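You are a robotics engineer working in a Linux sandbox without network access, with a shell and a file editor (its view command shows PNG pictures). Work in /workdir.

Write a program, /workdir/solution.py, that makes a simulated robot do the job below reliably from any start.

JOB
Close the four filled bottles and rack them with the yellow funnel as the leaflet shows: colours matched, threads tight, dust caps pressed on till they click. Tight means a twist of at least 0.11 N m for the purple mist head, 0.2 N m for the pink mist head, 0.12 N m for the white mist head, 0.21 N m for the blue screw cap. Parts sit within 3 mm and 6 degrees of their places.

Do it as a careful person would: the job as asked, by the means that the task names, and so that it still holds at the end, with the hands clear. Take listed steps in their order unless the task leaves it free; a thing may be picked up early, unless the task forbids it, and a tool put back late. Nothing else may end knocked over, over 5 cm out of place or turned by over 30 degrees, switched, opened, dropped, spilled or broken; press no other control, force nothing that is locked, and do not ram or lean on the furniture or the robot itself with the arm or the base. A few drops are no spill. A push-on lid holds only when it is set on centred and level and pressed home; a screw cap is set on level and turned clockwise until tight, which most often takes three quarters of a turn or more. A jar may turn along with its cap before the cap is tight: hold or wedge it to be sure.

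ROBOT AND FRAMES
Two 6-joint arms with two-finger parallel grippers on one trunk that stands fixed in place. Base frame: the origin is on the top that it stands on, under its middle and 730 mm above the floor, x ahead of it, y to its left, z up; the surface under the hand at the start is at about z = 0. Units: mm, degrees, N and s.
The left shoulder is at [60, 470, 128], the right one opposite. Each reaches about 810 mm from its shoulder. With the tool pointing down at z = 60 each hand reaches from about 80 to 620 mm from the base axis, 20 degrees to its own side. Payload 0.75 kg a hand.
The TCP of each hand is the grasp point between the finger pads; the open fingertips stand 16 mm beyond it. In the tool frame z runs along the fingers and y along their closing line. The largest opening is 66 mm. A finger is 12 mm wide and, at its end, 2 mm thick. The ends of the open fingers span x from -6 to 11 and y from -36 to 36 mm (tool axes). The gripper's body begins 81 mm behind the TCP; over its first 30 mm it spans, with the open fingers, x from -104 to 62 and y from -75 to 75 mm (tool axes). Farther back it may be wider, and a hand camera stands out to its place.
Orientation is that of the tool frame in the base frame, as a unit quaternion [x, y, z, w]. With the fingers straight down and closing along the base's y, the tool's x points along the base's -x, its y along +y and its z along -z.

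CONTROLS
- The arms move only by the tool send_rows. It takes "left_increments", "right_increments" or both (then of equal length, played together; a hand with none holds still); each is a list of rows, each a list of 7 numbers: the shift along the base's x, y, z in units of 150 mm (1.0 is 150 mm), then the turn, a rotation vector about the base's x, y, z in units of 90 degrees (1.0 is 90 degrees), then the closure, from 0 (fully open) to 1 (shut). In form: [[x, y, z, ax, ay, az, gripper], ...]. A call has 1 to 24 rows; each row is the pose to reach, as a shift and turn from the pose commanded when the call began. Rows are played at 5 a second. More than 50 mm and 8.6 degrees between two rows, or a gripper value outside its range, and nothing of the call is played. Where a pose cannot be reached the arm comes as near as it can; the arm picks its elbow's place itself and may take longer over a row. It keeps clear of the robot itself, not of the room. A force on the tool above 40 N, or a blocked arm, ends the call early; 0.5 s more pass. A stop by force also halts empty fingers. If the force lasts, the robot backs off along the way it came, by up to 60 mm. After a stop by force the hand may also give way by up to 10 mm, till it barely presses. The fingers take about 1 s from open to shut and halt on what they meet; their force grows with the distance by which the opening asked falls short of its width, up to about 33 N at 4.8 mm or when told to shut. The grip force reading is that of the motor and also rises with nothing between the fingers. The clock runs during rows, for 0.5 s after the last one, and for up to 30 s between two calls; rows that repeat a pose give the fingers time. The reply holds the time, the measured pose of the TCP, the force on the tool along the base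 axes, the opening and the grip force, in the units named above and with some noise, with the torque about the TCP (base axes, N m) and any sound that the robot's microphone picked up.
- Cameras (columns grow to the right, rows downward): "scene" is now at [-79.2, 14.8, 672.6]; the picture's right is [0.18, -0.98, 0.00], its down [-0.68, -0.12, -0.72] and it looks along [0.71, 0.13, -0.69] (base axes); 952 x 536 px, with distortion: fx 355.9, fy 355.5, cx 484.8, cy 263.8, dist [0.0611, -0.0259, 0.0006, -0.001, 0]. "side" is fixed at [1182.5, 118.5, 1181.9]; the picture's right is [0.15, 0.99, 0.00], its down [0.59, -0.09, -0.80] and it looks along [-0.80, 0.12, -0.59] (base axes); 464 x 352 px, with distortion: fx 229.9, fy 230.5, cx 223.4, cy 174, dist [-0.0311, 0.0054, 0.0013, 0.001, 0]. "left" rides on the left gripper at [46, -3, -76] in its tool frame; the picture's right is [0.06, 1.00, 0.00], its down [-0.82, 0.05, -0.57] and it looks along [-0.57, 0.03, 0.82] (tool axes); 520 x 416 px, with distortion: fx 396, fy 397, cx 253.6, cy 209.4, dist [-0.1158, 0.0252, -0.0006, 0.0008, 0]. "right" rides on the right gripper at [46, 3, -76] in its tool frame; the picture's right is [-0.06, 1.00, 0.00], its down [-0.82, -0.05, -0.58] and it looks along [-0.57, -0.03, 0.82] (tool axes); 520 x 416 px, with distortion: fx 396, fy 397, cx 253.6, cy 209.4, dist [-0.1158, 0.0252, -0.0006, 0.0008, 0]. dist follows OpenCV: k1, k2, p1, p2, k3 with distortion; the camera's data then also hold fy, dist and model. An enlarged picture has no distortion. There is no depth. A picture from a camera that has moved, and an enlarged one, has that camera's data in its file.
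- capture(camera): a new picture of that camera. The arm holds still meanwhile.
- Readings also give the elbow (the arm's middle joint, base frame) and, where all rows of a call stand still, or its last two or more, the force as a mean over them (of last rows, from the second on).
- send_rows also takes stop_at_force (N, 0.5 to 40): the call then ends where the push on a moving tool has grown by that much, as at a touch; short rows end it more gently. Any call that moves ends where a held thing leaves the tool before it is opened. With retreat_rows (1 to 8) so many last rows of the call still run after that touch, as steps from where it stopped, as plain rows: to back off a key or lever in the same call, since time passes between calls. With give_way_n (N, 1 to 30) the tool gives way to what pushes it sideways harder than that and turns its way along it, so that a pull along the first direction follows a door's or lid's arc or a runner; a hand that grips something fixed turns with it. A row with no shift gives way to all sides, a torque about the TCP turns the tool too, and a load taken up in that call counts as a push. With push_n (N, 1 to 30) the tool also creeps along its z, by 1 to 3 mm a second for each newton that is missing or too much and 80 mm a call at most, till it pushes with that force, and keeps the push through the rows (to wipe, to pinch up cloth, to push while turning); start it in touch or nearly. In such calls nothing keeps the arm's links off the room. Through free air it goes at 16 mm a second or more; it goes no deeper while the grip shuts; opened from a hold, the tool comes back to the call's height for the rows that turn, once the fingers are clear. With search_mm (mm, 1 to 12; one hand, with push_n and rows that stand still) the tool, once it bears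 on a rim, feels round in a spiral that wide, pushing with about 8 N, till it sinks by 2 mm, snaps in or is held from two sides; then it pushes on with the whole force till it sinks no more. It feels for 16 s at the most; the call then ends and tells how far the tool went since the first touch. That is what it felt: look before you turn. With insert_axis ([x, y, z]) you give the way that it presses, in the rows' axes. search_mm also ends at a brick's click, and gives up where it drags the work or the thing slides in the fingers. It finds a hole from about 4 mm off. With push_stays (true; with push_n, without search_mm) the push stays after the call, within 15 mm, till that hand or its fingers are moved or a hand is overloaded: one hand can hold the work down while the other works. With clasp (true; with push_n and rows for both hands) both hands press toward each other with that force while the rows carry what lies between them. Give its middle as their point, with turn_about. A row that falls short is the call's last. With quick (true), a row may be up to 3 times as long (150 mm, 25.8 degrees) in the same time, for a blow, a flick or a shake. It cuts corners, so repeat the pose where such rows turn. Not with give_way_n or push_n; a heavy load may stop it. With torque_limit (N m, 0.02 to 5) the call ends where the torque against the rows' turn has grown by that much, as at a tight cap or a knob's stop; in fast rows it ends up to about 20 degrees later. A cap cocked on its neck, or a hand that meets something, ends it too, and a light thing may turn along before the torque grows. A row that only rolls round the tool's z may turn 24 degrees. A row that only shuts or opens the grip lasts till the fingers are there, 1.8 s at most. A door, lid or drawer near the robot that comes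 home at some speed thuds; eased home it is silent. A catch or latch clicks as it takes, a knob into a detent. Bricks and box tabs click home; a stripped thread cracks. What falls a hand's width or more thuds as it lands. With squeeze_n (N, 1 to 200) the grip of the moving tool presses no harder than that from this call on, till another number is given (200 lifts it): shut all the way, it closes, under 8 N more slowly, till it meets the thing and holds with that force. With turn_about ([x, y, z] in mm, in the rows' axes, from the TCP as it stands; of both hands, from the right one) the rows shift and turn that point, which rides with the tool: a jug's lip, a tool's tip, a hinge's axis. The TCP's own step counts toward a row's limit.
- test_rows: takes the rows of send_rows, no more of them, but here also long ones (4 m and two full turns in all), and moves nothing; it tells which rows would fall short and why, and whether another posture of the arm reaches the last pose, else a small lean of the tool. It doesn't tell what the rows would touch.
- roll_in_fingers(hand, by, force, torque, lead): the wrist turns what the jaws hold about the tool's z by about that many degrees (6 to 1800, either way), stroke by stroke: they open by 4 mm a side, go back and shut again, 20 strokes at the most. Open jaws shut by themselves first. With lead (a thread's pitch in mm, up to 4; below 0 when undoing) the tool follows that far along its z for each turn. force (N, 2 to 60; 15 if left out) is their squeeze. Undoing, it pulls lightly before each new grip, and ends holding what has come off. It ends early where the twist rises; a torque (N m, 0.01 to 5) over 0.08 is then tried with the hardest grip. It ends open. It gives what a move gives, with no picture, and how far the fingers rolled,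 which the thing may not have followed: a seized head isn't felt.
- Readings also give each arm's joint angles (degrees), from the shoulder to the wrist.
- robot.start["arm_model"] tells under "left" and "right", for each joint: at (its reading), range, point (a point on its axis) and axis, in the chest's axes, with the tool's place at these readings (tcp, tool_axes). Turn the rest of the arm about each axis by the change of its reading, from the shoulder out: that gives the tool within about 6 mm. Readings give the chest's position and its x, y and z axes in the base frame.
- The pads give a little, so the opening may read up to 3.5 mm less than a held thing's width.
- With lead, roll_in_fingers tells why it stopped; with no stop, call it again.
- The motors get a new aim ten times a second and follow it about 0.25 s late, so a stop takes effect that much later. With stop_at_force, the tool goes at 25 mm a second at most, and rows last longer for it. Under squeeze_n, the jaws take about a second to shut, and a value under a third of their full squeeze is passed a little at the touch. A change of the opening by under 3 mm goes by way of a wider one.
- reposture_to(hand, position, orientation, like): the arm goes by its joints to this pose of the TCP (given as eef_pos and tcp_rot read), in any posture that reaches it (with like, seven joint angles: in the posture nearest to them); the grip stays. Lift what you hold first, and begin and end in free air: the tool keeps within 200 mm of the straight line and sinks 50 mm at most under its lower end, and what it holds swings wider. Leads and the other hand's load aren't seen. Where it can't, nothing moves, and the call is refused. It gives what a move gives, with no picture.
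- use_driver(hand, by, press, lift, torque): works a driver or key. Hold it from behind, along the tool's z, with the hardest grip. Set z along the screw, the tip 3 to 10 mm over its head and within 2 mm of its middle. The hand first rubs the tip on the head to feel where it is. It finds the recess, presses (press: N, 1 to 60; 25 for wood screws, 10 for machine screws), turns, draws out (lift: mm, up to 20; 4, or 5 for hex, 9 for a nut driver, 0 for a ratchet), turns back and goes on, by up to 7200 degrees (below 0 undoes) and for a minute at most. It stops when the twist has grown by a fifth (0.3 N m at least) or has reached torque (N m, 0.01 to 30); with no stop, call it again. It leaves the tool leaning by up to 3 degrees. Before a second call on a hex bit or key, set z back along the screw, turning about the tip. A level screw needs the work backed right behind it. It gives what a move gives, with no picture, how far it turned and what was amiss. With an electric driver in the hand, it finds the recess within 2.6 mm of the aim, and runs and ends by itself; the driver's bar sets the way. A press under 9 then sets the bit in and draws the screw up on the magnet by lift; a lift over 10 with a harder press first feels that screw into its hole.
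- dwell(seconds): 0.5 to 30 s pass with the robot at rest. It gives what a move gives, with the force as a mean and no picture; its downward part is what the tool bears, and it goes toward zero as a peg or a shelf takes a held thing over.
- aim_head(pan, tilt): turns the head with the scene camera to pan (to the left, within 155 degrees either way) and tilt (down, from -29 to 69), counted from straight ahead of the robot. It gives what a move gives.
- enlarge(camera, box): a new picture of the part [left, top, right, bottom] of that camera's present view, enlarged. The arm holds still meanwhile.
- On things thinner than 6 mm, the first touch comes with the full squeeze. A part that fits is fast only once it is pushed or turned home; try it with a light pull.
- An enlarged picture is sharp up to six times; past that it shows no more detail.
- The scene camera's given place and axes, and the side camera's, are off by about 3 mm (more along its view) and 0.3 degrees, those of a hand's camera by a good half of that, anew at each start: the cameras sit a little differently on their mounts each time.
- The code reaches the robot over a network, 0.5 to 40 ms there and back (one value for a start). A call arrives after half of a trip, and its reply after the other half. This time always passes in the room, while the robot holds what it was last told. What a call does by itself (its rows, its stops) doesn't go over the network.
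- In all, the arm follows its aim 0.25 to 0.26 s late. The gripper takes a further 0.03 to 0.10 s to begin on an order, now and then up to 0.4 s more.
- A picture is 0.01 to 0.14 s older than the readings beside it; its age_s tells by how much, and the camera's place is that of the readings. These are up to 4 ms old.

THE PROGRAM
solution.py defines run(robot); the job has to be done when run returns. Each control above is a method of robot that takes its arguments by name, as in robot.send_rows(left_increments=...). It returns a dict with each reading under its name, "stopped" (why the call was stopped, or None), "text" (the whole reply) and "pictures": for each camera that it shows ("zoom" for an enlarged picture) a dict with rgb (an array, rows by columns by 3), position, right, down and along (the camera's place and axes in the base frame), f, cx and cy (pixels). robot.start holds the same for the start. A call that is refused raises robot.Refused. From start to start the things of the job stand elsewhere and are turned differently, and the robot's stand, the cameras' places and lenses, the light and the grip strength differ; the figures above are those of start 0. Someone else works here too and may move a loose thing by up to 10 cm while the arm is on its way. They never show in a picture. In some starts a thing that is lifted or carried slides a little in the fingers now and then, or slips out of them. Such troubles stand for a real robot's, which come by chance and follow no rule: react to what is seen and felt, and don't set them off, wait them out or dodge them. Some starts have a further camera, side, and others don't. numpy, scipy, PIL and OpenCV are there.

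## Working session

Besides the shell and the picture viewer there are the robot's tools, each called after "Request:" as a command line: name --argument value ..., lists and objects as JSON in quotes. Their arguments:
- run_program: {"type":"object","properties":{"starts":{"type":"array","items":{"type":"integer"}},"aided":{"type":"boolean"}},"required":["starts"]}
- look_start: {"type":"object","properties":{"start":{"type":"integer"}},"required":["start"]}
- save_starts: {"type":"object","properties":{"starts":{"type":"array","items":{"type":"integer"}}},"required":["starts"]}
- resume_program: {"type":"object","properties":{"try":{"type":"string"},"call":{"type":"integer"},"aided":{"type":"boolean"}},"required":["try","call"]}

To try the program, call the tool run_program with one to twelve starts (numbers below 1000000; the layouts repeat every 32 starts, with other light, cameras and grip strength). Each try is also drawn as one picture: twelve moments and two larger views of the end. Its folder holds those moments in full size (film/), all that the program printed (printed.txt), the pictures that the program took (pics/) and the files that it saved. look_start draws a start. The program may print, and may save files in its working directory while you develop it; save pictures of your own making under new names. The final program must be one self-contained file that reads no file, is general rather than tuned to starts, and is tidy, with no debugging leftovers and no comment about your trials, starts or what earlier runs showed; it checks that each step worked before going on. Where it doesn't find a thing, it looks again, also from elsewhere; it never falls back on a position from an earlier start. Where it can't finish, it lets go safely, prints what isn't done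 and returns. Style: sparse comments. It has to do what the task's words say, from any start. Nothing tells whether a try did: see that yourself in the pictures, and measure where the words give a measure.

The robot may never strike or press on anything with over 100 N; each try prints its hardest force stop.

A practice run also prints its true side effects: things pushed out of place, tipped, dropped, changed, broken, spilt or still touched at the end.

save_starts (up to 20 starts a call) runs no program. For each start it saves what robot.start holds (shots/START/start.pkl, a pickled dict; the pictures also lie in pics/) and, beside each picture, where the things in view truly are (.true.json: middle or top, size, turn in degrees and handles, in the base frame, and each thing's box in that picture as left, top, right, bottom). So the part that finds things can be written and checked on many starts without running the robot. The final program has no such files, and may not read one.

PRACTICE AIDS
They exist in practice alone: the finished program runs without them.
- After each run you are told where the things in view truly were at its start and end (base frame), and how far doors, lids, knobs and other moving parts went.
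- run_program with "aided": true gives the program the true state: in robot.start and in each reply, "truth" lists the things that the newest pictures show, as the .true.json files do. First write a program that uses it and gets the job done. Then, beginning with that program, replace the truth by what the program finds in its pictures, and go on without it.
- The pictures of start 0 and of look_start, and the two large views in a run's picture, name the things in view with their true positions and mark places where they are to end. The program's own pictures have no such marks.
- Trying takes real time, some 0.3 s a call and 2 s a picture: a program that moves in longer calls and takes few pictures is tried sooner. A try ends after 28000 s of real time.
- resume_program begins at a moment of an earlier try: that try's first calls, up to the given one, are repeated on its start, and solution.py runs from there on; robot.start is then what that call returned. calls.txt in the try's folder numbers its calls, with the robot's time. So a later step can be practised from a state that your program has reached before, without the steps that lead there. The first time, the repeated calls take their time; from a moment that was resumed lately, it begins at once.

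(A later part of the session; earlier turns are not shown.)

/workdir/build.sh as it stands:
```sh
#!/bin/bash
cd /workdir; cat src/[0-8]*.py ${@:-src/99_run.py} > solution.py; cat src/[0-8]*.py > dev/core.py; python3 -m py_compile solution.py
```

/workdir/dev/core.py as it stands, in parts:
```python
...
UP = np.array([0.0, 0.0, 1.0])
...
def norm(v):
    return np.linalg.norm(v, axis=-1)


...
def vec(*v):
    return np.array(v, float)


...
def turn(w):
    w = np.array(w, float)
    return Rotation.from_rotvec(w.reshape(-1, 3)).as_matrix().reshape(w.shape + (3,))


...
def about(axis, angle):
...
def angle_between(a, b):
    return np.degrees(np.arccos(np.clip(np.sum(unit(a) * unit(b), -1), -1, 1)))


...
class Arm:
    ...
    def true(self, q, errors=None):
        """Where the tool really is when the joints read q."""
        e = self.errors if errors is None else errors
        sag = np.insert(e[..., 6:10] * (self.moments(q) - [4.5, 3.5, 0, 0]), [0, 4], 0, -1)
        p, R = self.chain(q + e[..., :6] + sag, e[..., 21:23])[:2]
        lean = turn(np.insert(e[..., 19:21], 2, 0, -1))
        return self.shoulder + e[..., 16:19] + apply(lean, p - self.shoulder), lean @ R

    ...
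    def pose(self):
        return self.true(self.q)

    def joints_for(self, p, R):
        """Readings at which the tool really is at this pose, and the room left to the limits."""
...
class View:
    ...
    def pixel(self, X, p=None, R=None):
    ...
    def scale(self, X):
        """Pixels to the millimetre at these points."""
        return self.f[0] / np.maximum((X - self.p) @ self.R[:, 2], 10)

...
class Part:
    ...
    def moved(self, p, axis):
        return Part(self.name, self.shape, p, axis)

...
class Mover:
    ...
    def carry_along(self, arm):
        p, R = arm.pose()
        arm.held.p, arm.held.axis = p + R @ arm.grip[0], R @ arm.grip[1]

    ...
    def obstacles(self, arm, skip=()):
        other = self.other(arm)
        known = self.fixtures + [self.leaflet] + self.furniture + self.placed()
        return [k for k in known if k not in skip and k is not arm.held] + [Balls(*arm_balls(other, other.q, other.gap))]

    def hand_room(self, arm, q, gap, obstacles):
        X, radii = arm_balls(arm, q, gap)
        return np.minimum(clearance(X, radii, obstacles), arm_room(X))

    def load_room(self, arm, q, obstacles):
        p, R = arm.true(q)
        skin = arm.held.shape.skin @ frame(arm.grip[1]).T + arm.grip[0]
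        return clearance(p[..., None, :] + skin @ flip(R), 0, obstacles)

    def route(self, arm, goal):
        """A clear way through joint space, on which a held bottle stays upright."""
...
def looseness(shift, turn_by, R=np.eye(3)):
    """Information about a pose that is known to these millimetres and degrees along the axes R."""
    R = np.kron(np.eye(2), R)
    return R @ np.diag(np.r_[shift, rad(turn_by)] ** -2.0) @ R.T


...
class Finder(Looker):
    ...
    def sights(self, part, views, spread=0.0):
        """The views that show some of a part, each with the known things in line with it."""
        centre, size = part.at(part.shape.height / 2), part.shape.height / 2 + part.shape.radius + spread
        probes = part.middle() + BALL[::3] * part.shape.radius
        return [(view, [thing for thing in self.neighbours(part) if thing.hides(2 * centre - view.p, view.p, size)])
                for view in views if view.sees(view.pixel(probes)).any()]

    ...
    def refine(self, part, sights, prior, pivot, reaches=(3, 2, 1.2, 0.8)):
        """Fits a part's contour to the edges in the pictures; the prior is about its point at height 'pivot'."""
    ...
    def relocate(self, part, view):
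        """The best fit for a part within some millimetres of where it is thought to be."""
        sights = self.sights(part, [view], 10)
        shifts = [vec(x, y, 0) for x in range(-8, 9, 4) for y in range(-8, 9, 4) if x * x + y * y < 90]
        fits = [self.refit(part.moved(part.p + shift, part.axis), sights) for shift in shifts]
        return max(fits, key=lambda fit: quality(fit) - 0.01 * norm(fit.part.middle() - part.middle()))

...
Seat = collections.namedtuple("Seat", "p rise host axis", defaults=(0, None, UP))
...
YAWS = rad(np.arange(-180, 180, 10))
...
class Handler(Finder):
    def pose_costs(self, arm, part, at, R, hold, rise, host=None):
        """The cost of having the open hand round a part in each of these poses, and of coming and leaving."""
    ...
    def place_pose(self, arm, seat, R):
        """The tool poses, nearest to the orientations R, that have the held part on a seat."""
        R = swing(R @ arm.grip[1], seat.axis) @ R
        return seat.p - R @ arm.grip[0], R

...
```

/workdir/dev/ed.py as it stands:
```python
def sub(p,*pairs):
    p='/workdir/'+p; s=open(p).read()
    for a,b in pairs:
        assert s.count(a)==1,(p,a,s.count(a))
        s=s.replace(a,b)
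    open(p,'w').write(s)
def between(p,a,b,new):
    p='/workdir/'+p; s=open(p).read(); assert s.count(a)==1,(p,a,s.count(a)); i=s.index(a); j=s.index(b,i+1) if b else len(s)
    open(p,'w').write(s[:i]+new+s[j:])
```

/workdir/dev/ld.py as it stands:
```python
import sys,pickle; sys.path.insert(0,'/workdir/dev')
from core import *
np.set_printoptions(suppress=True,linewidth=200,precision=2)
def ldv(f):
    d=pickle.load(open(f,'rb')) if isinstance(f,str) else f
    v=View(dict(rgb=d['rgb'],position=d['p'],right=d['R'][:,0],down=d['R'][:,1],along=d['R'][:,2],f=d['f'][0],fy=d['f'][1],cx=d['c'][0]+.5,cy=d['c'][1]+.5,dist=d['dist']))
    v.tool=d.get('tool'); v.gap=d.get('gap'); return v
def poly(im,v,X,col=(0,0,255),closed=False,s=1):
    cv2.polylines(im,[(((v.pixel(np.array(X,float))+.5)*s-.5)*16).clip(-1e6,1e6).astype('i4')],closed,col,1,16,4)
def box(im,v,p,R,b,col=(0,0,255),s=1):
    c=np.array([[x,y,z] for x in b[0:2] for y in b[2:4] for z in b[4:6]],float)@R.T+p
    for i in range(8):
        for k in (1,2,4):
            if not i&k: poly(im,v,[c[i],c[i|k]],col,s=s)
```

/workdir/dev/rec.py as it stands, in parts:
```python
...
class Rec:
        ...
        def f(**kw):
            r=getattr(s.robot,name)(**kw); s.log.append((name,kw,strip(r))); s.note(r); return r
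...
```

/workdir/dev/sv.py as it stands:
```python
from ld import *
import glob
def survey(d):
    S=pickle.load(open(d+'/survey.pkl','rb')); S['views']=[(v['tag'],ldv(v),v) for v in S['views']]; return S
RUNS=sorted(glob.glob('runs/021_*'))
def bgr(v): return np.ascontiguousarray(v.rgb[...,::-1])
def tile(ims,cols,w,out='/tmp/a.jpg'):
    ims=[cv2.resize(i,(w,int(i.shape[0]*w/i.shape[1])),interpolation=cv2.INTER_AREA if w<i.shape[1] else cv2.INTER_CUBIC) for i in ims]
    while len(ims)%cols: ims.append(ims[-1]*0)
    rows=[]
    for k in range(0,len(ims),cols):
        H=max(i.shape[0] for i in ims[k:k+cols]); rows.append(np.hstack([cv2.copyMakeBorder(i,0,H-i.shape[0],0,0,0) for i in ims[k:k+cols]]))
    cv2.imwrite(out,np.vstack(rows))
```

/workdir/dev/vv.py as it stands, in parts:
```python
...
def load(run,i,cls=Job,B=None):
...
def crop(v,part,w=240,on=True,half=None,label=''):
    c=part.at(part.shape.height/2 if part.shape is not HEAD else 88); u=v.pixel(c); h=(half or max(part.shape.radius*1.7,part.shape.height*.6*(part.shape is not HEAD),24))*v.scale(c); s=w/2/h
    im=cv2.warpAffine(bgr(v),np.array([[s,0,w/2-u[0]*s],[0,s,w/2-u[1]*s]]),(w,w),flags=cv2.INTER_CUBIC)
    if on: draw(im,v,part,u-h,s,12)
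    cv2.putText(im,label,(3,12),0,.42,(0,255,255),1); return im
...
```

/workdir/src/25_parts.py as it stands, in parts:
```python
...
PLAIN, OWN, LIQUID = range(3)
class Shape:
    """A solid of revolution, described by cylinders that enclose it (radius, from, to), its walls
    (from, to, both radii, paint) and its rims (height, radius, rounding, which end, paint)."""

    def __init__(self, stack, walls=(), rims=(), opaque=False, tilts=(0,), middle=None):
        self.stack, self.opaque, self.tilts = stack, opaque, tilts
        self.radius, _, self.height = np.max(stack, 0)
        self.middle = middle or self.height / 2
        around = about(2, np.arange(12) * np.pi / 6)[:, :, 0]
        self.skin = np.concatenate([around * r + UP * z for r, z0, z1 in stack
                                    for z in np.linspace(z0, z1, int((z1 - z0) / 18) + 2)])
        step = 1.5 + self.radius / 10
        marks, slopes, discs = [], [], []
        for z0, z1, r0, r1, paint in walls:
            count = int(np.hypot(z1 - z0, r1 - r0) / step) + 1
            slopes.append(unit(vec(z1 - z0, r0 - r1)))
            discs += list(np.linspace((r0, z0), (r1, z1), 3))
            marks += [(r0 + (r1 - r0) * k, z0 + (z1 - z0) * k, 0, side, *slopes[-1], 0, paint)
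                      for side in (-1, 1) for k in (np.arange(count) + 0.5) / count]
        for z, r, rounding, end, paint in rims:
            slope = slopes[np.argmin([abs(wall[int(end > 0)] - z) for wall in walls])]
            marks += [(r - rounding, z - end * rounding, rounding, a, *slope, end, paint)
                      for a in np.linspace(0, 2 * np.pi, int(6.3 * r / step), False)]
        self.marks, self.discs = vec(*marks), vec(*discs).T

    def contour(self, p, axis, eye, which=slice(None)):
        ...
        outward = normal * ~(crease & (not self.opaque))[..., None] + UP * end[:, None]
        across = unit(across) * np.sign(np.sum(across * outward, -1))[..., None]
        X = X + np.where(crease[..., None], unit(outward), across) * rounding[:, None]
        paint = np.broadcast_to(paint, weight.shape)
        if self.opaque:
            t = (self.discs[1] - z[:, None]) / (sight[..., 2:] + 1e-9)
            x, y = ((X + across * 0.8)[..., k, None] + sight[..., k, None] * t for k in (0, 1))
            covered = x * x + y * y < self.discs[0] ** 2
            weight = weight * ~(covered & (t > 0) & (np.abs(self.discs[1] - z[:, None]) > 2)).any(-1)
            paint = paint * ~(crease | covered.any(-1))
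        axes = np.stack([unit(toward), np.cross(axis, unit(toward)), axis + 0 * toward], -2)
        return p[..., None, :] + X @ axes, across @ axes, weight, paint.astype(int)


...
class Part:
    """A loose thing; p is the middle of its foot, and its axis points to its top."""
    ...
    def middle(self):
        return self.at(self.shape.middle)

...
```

View /tmp/a.jpg

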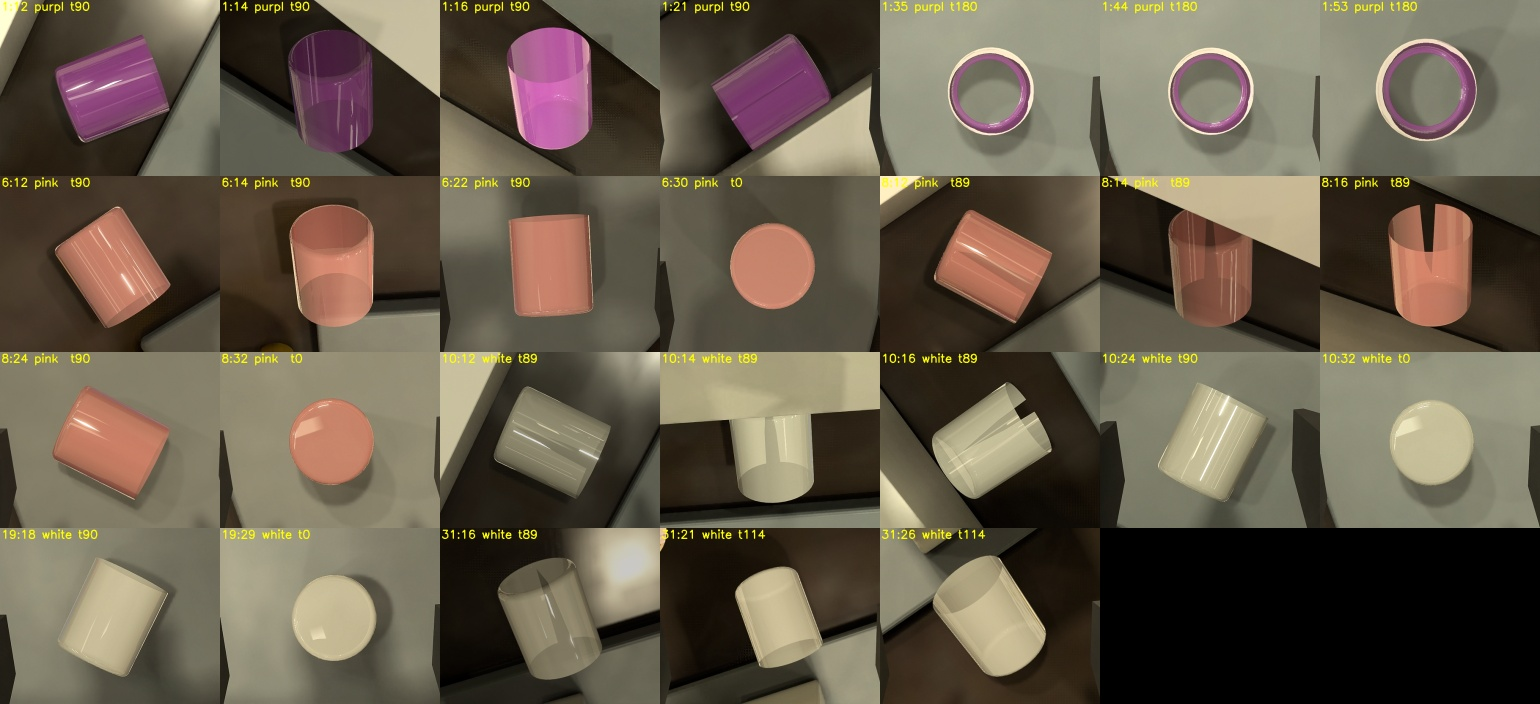

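```bash
cd /workdir && grep -B4 "no clear way" runs/023_start{8,10,12,31}/out.txt | cut -c1-170 | grep -v "fit v\|shut gap" ; cat > dev/e3.py <<'E'
from vv import *
for run,i,seat in (('023:12',29,None),('023:31',29,None),('023:19',46,Seat(vec(404,-74,18),axis=vec(0,1,0))),('023:19',52,Seat(vec(343,-153,18),axis=vec(0,1,0)))):
    B,v=load(run,i); arm=v.arm
    if arm is None or arm.held is None: print(run,i,v.tag,'no'); continue
    part=arm.held; B.carry_along(arm); seat=seat or B.seat(part)
    at, R = B.place_pose(arm, seat, arm.pose()[1])
    at, R = B.place_pose(arm, seat, turn(YAWS[:, None] * seat.axis) @ R)
    cost, q = B.pose_costs(arm, part.moved(seat.p, seat.axis), at, R, arm.hold, seat.rise + 14, seat.host)
    k = np.argmin(cost + norm(q - arm.q) * 1.5)
    goal=arm.joints_for(at[k] + UP * (seat.rise + 14), R[k])[0]
    ends=np.array([arm.q,goal]); ob=B.obstacles(arm)
    print(run,part.name,np.degrees(ends).round(0),arm.true(ends)[0].round(0),'hand',B.hand_room(arm,ends,arm.gap,ob).round(1),'load',B.load_room(arm,ends,ob).round(1))
    for n in range(2):
        t=time.time()
        try: w=B.route(arm,goal); print(len(w),arm.true(w)[0].round(0).tolist())
        except Trouble as e: print(e)
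        print('%.1fs'%(time.time()-t))
E
./py dev/e3.py
```

```text
runs/023_start8/out.txt-117|193 PICK pink-banded bottle [478 -285 0] [0.0 0.0 1.0] right tilt 0 low 32.0 skew 0 cost 21 w484
runs/023_start8/out.txt-130|213   grip v42 0.74*0.87 gap 30.1 dmid [0.1 0.2 0.5] daxis 0.5 e[-0 -0 -1] t0/0
runs/023_start8/out.txt:130|213 RECOVER Trouble: no clear way for the right hand
--
runs/023_start10/out.txt-218|394 PICK yellow funnel [456 -118 -4] [0.2 0.0 1.0] right tilt 10 low 48.0 skew 0 cost 20 w991
runs/023_start10/out.txt-229|408   grip v66 0.79*0.93 ALT(1.45) gap 50.7 dmid [-1.0 -0.2 -0.7] daxis 30.0 e[-13 -1 -2] t28/0
runs/023_start10/out.txt:229|408 RECOVER Trouble: no clear way for the right hand
--
runs/023_start12/out.txt-66|137 PICK pink-banded bottle [504 57 0] [0.0 0.0 1.0] left tilt -20 low 32.0 skew 0 cost 28 w322
runs/023_start12/out.txt-81|162   grip v29 0.73*0.88 ALT(1.32) gap 30.5 dmid [-0.7 -0.2 2.0] daxis 1.2 e[0 -2 -2] t1/0
runs/023_start12/out.txt:81|162 RECOVER Trouble: no clear way for the left hand
--
runs/023_start31/out.txt-63|158 PICK purple-banded bottle [494 -341 1] [0.0 0.0 1.0] right tilt 0 low 32.0 skew 0 cost 19 w386
runs/023_start31/out.txt-77|180   grip v29 0.55*0.81 gap 30.6 dmid [-0.1 -0.2 0.5] daxis 0.4 e[1 0 -0] t0/0
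runs/023_start31/out.txt:77|180 RECOVER Trouble: no clear way for the right hand
023:12 pink-banded bottle [[-41.  42.  56.  -9.  62.  35.]
 [-71.  42.  53. -15.  69.  54.]] [[502.  58.  78.]
 [210. -98.  94.]] hand [29.5 22.9] load [30. 14.]
no clear way for the left hand
26.3s
no clear way for the left hand
23.2s
023:31 purple-banded bottle [[19. 21. 90. -4. 68. 49.]
 [70. 15. 97. -4. 68. 50.]] [[ 492. -341.   79.]
 [ 217.  -92.   94.]] hand [30. 30.] load [30. 14.]
no clear way for the right hand
22.0s
no clear way for the right hand
20.8s
023:19 pink dust cap [[  21.   27.   86.   15.   74. -160.]
 [  55.   44.   59.  -12.   81.  152.]] [[ 454. -267.   55.]
 [ 402.  -59.   44.]] hand [14.9 17.3] load [25.5 14.7]
no clear way for the right hand
22.3s
no clear way for the right hand
22.0s
023:19 pink dust cap [[ 20.  35.  74.   5.  90.  12.]
 [ 57.  16. 108. -24.  47.  77.]] [[ 465. -304.   55.]
 [ 338. -142.   43.]] hand [20.3 18. ] load [30.  14.6]
no clear way for the right hand
22.9s
no clear way for the right hand
24.3s
```

```bash
cd /workdir && cat runs/02[23]_start*/out.txt | grep " grip v" | wc -l; grep " grip v" runs/02[23]_start*/out.txt | grep -v "gap 50\.\|gap 49\.\|gap 47\.\|gap 51\.[0-5]" | grep "ALT\|0\.[0-6][0-9] gap" | sed 's/runs.//;s/.out.txt//' | cut -c1-140; grep -h "slid in\|slipped" runs/02[23]_start*/out.txt | cut -c1-100 | sort -k2 | cut -d' ' -f2- | uniq -c
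```

```text
173
022_start0:34|78   grip v13 0.46*0.41 gap 15.9 dfoot [1.5 -0.6 15.0] dmid [2.3 -0.6 14.9] daxis 1.5 e[-2 6 13] t1/4
022_start0:38|82   grip v15 0.40*0.53 gap 15.7 dfoot [-0.5 0.3 0.8] dmid [-0.3 0.3 0.7] daxis 0.4 e[-0 4 13] t0/3
022_start0:47|96   grip v16 0.35*0.44 gap 13.6 dfoot [-3.0 -0.1 0.3] dmid [-2.7 -0.1 0.3] daxis 0.5 e[-0 3 14] t0/9
022_start1:114|210   grip v37 0.43*0.40 gap 36.8 dfoot [-1.7 -2.9 10.8] dmid [-1.9 -2.7 12.2] daxis 2.7 e[1 -2 -14] t92/90
022_start1:119|222   grip v39 0.28*0.25 gap 36.8 dfoot [0.0 0.0 0.0] dmid [0.0 0.0 0.0] daxis 0.0 e[12 -3 -4] t0/2
022_start1:174|308   grip v54 0.43*0.60 gap 52.8 dfoot [-0.5 -0.5 0.7] dmid [-0.8 -0.3 0.8] daxis 0.4 e[0 1 -0] t0/0
022_start1:178|312   grip v56 0.41*0.66 gap 53.2 dfoot [0.7 0.3 -0.1] dmid [0.4 0.2 0.0] daxis 0.4 e[-0 0 0] t0/1
022_start14:176|317   grip v54 0.65*0.69 gap 30.9 dfoot [1.2 -0.9 -0.1] dmid [0.5 -0.6 0.2] daxis 1.6 e[0 1 -0] t2/1
022_start14:180|323   grip v56 0.55*0.66 gap 30.9 dfoot [0.3 -0.2 0.1] dmid [0.1 -0.1 0.2] daxis 0.4 e[0 -0 -0] t1/1
022_start4:78|159   grip v30 0.64*0.69 gap 30.4 dfoot [-0.1 0.3 0.2] dmid [-0.2 0.3 0.2] daxis 0.3 e[0 1 1] t33/33
023_start0:35|76   grip v13 0.78*0.77 ALT(1.19) gap 30.9 dmid [0.3 -0.1 2.5] daxis 0.9 e[0 1 -2] t1/0
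023_start0:39|81   grip v15 0.70*0.61 gap 30.9 dmid [-0.1 -0.2 -0.3] daxis 0.2 e[1 0 0] t0/1
023_start0:68|126   grip v22 0.03*0.57 gap 30.3 dmid [-0.8 -0.7 -0.1] daxis 0.4 e[1 -1 -1] t0/1
023_start0:76|136   grip v23 0.03*0.56 gap 30.3 dmid [0.2 0.6 -0.3] daxis 0.1 e[1 -0 -0] t0/0
023_start0:101|172   grip v30 0.61*0.63 gap 36.6 dmid [0.3 0.0 0.1] daxis 0.2 e[0 0 1] t0/0
023_start1:202|400   grip v63 0.47*0.58 gap 53.2 dmid [0.5 0.1 0.5] daxis 0.6 e[-0 0 -0] t1/1
023_start1:207|408   grip v65 0.36*0.50 gap 53.2 dmid [0.4 0.1 1.3] daxis 0.3 e[-0 -0 -1] t1/1
023_start10:101|217   grip v37 0.85*0.63 ALT(0.42) gap 30.4 dmid [-1.5 0.1 1.9] daxis 0.9 e[1 -1 0] t0/0
023_start10:126|256   grip v44 0.45*0.68 gap 31.0 dmid [-0.2 -0.1 0.3] daxis 0.2 e[1 -0 -1] t0/0
023_start10:180|337   grip v56 0.49*0.62 gap 52.8 dmid [1.0 -0.8 0.0] daxis 0.4 e[0 -1 -0] t0/0
023_start10:184|340   grip v58 0.26*0.52 gap 52.8 dmid [0.6 0.5 -0.1] daxis 0.2 e[1 -0 -0] t1/1
023_start11:97|175   grip v29 0.61*0.68 gap 37.2 dmid [0.5 0.0 -0.2] daxis 0.3 e[-0 0 0] t1/1
023_start11:137|261   grip v42 0.34*0.64 gap 52.4 dmid [-0.3 0.0 0.5] daxis 0.4 e[0 0 -0] t1/0
023_start12:81|162   grip v29 0.73*0.88 ALT(1.32) gap 30.5 dmid [-0.7 -0.2 2.0] daxis 1.2 e[0 -2 -2] t1/0
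023_start12:130|254   grip v41 0.65*0.79 ALT(1.15) gap 36.6 dmid [0.7 0.2 1.1] daxis 2.1 e[1 0 -0] t2/0
023_start12:143|276   grip v44 0.63*0.63 ALT(0.56) gap 36.6 dmid [3.6 0.2 -2.2] daxis 9.7 e[0 1 -1] t10/6
023_start12:152|289   grip v45 0.60*0.59 gap 36.6 dmid [-0.9 0.2 -1.8] daxis 0.7 e[-0 -1 1] t2/2
023_start12:182|334   grip v52 0.09*0.58 gap 53.5 dmid [-0.5 0.3 0.3] daxis 0.3 e[0 0 0] t0/0
023_start19:42|95   grip v15 0.49*0.96 ALT(1.16) gap 18.6 dmid [0.6 0.0 -0.8] daxis 4.1 e[-1 -0 1] t94/89
023_start19:61|128   grip v21 0.41*0.89 ALT(1.07) gap 18.3 dmid [-2.1 -0.1 6.0] daxis 17.0 e[3 -4 -4] t74/89
023_start19:85|163   grip v24 0.70*0.82 ALT(1.24) gap 18.0 dmid [1.6 -0.1 -3.5] daxis 5.8 e[-1 0 3] t92/90
023_start19:216|492   grip v58 0.64*0.66 gap 36.7 dmid [0.0 0.0 -0.4] daxis 0.4 e[1 -2 -0] t0/0
023_start19:220|498   grip v60 0.60*0.69 gap 36.7 dmid [-0.7 -0.4 0.2] daxis 0.3 e[-1 2 -0] t1/0
023_start31:97|241   grip v34 0.67*0.80 ALT(1.07) gap 30.0 dmid [-0.4 0.0 -1.8] daxis 0.5 e[-0 0 -0] t1/1
023_start4:126|217   grip v36 0.16*0.59 gap 53.0 dmid [-1.2 -0.7 1.7] daxis 0.6 e[-1 -2 -3] t0/0
023_start6:63|106   grip v25 0.70*0.99 ALT(0.98) gap 18.2 dmid [1.2 0.1 -3.7] daxis 3.0 e[-0 -0 3] t87/90
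023_start8:47|97   grip v19 0.45*0.90 ALT(0.98) gap 18.4 dmid [2.0 0.4 -2.4] daxis 2.8 e[-0 -1 2] t92/89
023_start8:73|132   grip v27 0.68*0.91 ALT(0.96) gap 18.3 dmid [-1.7 0.5 0.6] daxis 0.9 e[0 -0 -0] t90/88
023_start8:102|176   grip v35 0.85*0.80 ALT(1.28) gap 30.3 dmid [-0.9 0.2 0.8] daxis 1.0 e[1 0 -1] t1/1
023_start8:147|268   grip v47 0.80*0.67 gap 30.1 dmid [-0.1 0.4 -0.2] daxis 0.6 e[-1 -0 2] t1/0
023_start8:196|345   grip v61 0.57*0.67 gap 52.1 dmid [-0.3 0.0 0.6] daxis 0.2 e[1 -1 -0] t0/0
023_start8:200|349   grip v63 0.25*0.66 ALT(0.63) gap 51.7 dmid [-0.8 0.1 31.1] daxis 0.2 e[1 1 -31] t0/1
      3 RECOVER Lost: the yellow funnel has slipped out of the fingers
      1 RECOVER Trouble: the white dust cap slid in the fingers
      3 RECOVER Trouble: the yellow funnel slid in the fingers
```

```bash
cd /workdir && cat src/20_view.py | sed -n 1,140p
```

```text
# ---------------------------------------------------------------- pictures and landmarks

class View:
    """A picture with its camera's pose; R has the columns right, down and along."""

    def __init__(self, picture):
        self.rgb = np.asarray(picture["rgb"])
        self.p = np.array(picture["position"], float)
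        self.R = Rotation.from_matrix(np.array([picture["right"], picture["down"], picture["along"]]).T).as_matrix()
        self.f = vec(picture["f"], picture.get("fy", picture["f"]))
        self.c = vec(picture["cx"], picture["cy"]) - 0.5
        self.dist = np.array(picture.get("dist", np.zeros(5)), float)
        self.size = vec(*self.rgb.shape[1::-1])
        self.soft = cv2.GaussianBlur(self.rgb.astype("f4"), (0, 0), 0.7)
        self.grey = self.soft.mean(2)
        self.blocked = np.zeros(self.rgb.shape[:2], "f4")
        self.tones, self.paints = None, {}

    def pixel(self, X, p=None, R=None):
        Y = (X - (self.p if p is None else p)) @ (self.R if R is None else R)
        x, y = np.moveaxis(np.clip(Y[..., :2] / np.maximum(Y[..., 2:], 1), -1.6, 1.6), -1, 0)
        k1, k2, p1, p2 = self.dist[:4]
        r = x * x + y * y
        k = 1 + k1 * r + k2 * r * r
        return np.stack([x * k + 2 * p1 * x * y + p2 * (r + 2 * x * x),
                         y * k + p1 * (r + 2 * y * y) + 2 * p2 * x * y], -1) * self.f + self.c

    def ray(self, u):
        K = np.array([[self.f[0], 0, self.c[0]], [0, self.f[1], self.c[1]], [0, 0, 1]])
        x = cv2.undistortPoints(np.reshape(u, (-1, 1, 2)).astype(float), K, self.dist)[:, 0]
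        return unit(np.c_[x, np.ones(len(x))] @ self.R.T).reshape(np.shape(u)[:-1] + (3,))

    def at_height(self, u, z):
        d = self.ray(u)
        return self.p + d * ((z - self.p[2]) / np.minimum(d[..., 2], -1e-3))[..., None]

    def sees(self, u):
        return sample(self.blocked, u, 1.0) < 0.01

    def scale(self, X):
        """Pixels to the millimetre at these points."""
        return self.f[0] / np.maximum((X - self.p) @ self.R[:, 2], 10)

    def paint(self, colour):
        """For each pixel and each paint of a part of this colour, how alike they look."""
        if colour not in self.paints:
            own, liquid = likeness(self.tones, colour), likeness(self.tones, "liquid")
            self.paints[colour] = np.dstack([0 * own, own, liquid])
        return self.paints[colour]

    def block(self, points):
        cv2.fillConvexPoly(self.blocked, cv2.convexHull(self.pixel(points).reshape(-1, 2).astype("i4")), 1.0)


def ramp(x, zero, one):
    return np.clip((x - zero) / (one - zero), 0, 1)


def likeness(tones, colour):
    light, red, blue = cv2.split(tones)
    if colour == "purple":
        return ramp(np.minimum(red, blue), 0.1, 0.3)
    if colour == "pink":
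        return ramp(red + 0.9 * blue, 0.11, 0.19) * ramp(blue, 0.2, 0.08) * ramp(light, -1.4, -1)
    if colour == "blue":
        return ramp(blue, 0.12, 0.35) * ramp(red, 0, -0.12)
    if colour == "yellow":
        return ramp(blue, -0.5, -1)
    if colour == "green":
        return ramp(red, -0.08, -0.25) * ramp(blue, 0.25, 0.1)
    if colour == "label":
        return np.maximum(likeness(tones, "green"), likeness(tones, "liquid"))
    if colour == "liquid":
        return (ramp(blue + 0.8 * red, -0.06, -0.14) * ramp(blue, -0.7, -0.5) * ramp(red, -0.12, -0.04)
                * ramp(light, -1.1, -0.8))
    warm = np.maximum(ramp(red - blue, 0.025, 0.06), ramp(light, 0.25, 0.4))
    return warm * ramp(np.abs(red), 0.115, 0.08) * ramp(np.abs(blue), 0.2, 0.15) * ramp(light, -0.9, -0.5)


def sample(image, u, outside=np.nan):
    flat = u.reshape(-1, 2).astype("f4")
    count = len(flat)
    flat = np.concatenate([flat, np.zeros((-count % 512 + 512, 2), "f4")]).reshape(-1, 512, 2)
    out = cv2.remap(image, flat, None, cv2.INTER_LINEAR, borderMode=cv2.BORDER_CONSTANT, borderValue=(outside,) * 4)
    return out.reshape((-1,) + image.shape[2:])[:count].reshape(u.shape[:-1] + image.shape[2:])


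def outline(x0, x1, y0, y1, z, step=5, bright=1):
    """Edge samples of a level rectangle: point, direction to the bright side, direction along."""
    out = []
    for x in np.arange(x0 + step / 2, x1, step):
        out += [((x, y0, z), (0, bright, 0), (1, 0, 0)), ((x, y1, z), (0, -bright, 0), (1, 0, 0))]
    for y in np.arange(y0 + step / 2, y1, step):
        out += [((x0, y, z), (bright, 0, 0), (0, 1, 0)), ((x1, y, z), (-bright, 0, 0), (0, 1, 0))]
    return np.array(out, float)


def hole(x, y, z, radius):
    out = about(2, np.linspace(0, 2 * np.pi, int(radius) + 8, endpoint=False))
    return np.stack([out[:, :, 0] * radius + (x, y, z), out[:, :, 0], out[:, :, 1]], 1)


class Fixture:
    """A rigid landmark that stands on the table: its edges and boxes in its own frame."""

    def __init__(self, edges, boxes, lean=0.0):
        self.own_edges = np.concatenate(edges)
        self.lean = about(1, lean)
        self.boxes = [(vec(*b[::2]), vec(*b[1::2])) for b in boxes]
        self.place(np.zeros(3))

    def place(self, pose):
        self.pose = pose
        self.p, self.R = vec(pose[0], pose[1], 0), about(2, pose[2]) @ self.lean
        self.edges = self.own_edges @ self.R.T
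        self.edges[:, 0] += self.p

    def point(self, *own):
        return self.p + self.R @ vec(*own)

    def own(self, X):
        return (X - self.p) @ self.R

    def bounds(self):
        corners = vec(*[c for box in self.boxes for c in itertools.product(*zip(*box))]) @ self.R.T + self.p
        return corners.min(0), corners.max(0)

    def distance(self, X):
        X = self.own(X)
        gaps = [np.maximum(lo - X, X - hi) for lo, hi in self.boxes]
        return np.min([norm(np.maximum(g, 0)) + np.minimum(g.max(-1), 0) for g in gaps], 0)

    def hides(self, X, eye, margin=0.0):
        X = self.own(X)
        X, d = np.moveaxis(X, -1, 0).copy(), np.moveaxis(self.own(eye) - X + 1e-9, -1, 0).copy()
        hidden = np.zeros(X.shape[1:], bool)
        for lo, hi in self.boxes:
            enter, leave = 0, 1
            for k in range(3):
                a, b = (lo[k] - margin - X[k]) / d[k], (hi[k] + margin - X[k]) / d[k]
```

```bash
cd /workdir && cat > dev/e4.py <<'E'
from vv import *
ims=[]
for run,i in (('023:0',41),('023:0',42),('023:4',40),('023:4',41),('023:6',61),('023:11',47),('023:19',84),('023:31',62)):
    B,v=load(run,i); P=B.parts['yellow funnel']
    if v.arm.held: B.carry_along(v.arm)
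    else: f=B.relocate(P,v); P.p=f.part.p
    im=crop(v,P,370,False,30); im=np.clip(im*(220/np.percentile(im,90)),0,255).astype('u1')
    c=P.at(30); u=v.pixel(c); h=30*v.scale(c); s=185/h
    for z,r in (24,4.6),(60,26),(54,26):
        X=P.at(z)+about(2,np.arange(20)*.314)[:,:,0]*r
        for x in (v.pixel(X)-u+h)*s: cv2.circle(im,(int(x[0]*16),int(x[1]*16)),14,(255,255,0) if z!=54 else (255,0,255),-1,16,4)
    ims.append(im)
tile(ims,4,370)
E
./py dev/e4.py
```

```text
(no output)
```

View /tmp/a.jpg

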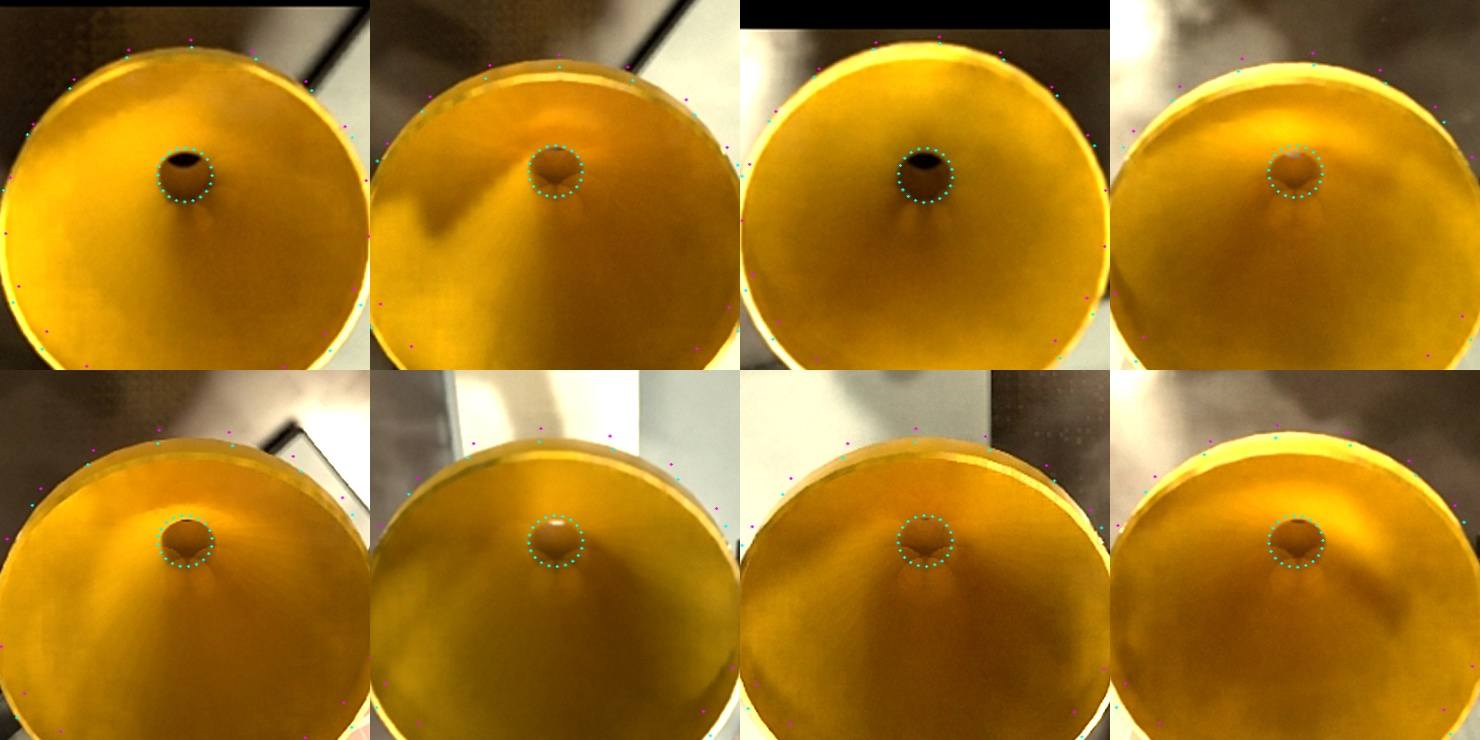

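```bash
cd /workdir && cat > /tmp/ed1.py <<'E'
from ed import *
sub('src/25_parts.py',
('''(from, to, both radii, paint) and its rims (height, radius, rounding, which end, paint)."""

    def __init__(self, stack, walls=(), rims=(), opaque=False, tilts=(0,), middle=None):''',
'''(from, to, both radii, paint) and its rims (height, radius, rounding, which end, paint).
    A throat (height, radius) is an inner rim that shows through the open top."""

    def __init__(self, stack, walls=(), rims=(), opaque=False, tilts=(0,), middle=None, throat=None):'''),
('''        self.marks, self.discs = vec(*marks), vec(*discs).T
''','''        outer = len(marks)
        if throat:
            marks += [(*throat[::-1], 0, a, 1, 0, 1, PLAIN) for a in np.linspace(0, 2 * np.pi, 24, False)]
        self.marks, self.discs, self.inner = vec(*marks), vec(*discs).T, np.arange(len(marks)) >= outer
'''),
('''            weight = weight * ~(covered & (t > 0) & (np.abs(self.discs[1] - z[:, None]) > 2)).any(-1)
''','''            behind = covered & (t > 0) & (np.abs(self.discs[1] - z[:, None]) > 2)
            weight = weight * np.where(self.inner[which], behind[..., -1], ~behind.any(-1))
'''))
E
./py /tmp/ed1.py && ./build.sh && cat > dev/e5.py <<'E'
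from vv import *
S=[]
for run,i in (('023:0',41),('023:0',42),('023:4',40),('023:4',41),('023:6',60),('023:6',61),('023:11',46),('023:11',47),('023:19',83),('023:19',84),('023:31',61),('023:31',62),('023:1',69),('023:1',70)):
    B,v=load(run,i); P=B.parts['yellow funnel']
    if v.arm.held: B.carry_along(v.arm)
    else: P.p=B.relocate(P,v).part.p
    S.append((B,v,P))
for r in 25.2,25.5,25.8:
  for zl in 54,55.5,57:
   for zt,rt in ((24,4.2),(25,4.2)):
    sh=Shape([(5.9, 0, 26), (15, 26, 40), (26, 40, 60)],[(0, 24, 5.1, 5.9, OWN), (24, zl, 5.9, r, OWN), (zl, 60, r, r, OWN)], [(zl,r,0,-1,OWN),(60, r, 0, 1, OWN)],True, (0, 68, 180), 50,(zt,rt))
    out=[]
    for B,v,P in S:
        Q=Part(P.name,sh,P.p,P.axis); f=B.refine(Q,B.sights(Q,[v]),looseness((3,3,3),(5,5,5)),50,(2,1.5,1,.6,.6))
        out.append((f.edges,f.paint,f.part.middle()[2]-Q.middle()[2],angle_between(f.part.axis,Q.axis)))
    print(r,zl,zt,rt,np.mean(out,0).round(2),np.std(out,0).round(2))
E
./py dev/e5.py
```

```text
25.2 54 24 4.2 [0.82 0.73 1.17 0.88] [0.05 0.04 0.51 0.7 ]
25.2 54 25 4.2 [0.82 0.73 1.3  1.17] [0.06 0.04 0.51 0.56]
25.2 55.5 24 4.2 [0.82 0.73 1.24 0.87] [0.04 0.04 0.5  0.76]
25.2 55.5 25 4.2 [0.82 0.73 1.43 1.09] [0.05 0.04 0.48 0.54]
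25.2 57 24 4.2 [0.8  0.73 1.32 0.99] [0.09 0.03 0.5  0.72]
25.2 57 25 4.2 [0.78 0.73 1.45 1.15] [0.08 0.03 0.53 0.64]
25.5 54 24 4.2 [0.82 0.73 0.25 0.98] [0.05 0.04 0.46 0.62]
25.5 54 25 4.2 [0.81 0.73 0.39 1.46] [0.05 0.04 0.5  0.66]
25.5 55.5 24 4.2 [0.81 0.73 0.4  0.84] [0.06 0.04 0.43 0.71]
25.5 55.5 25 4.2 [0.82 0.73 0.54 1.17] [0.06 0.04 0.5  0.66]
25.5 57 24 4.2 [0.79 0.73 0.5  0.97] [0.1  0.04 0.47 0.84]
25.5 57 25 4.2 [0.8  0.74 0.64 1.12] [0.09 0.03 0.52 0.92]
25.8 54 24 4.2 [ 0.8   0.73 -0.7   1.12] [0.05 0.04 0.59 0.52]
25.8 54 25 4.2 [ 0.81  0.73 -0.55  1.54] [0.05 0.04 0.67 0.51]
25.8 55.5 24 4.2 [ 0.8   0.73 -0.5   0.8 ] [0.06 0.04 0.49 0.57]
25.8 55.5 25 4.2 [ 0.79  0.73 -0.3   1.1 ] [0.05 0.04 0.56 0.64]
25.8 57 24 4.2 [ 0.78  0.73 -0.41  0.87] [0.1  0.04 0.54 0.76]
25.8 57 25 4.2 [ 0.78  0.73 -0.23  1.12] [0.09 0.04 0.6  0.8 ]
```

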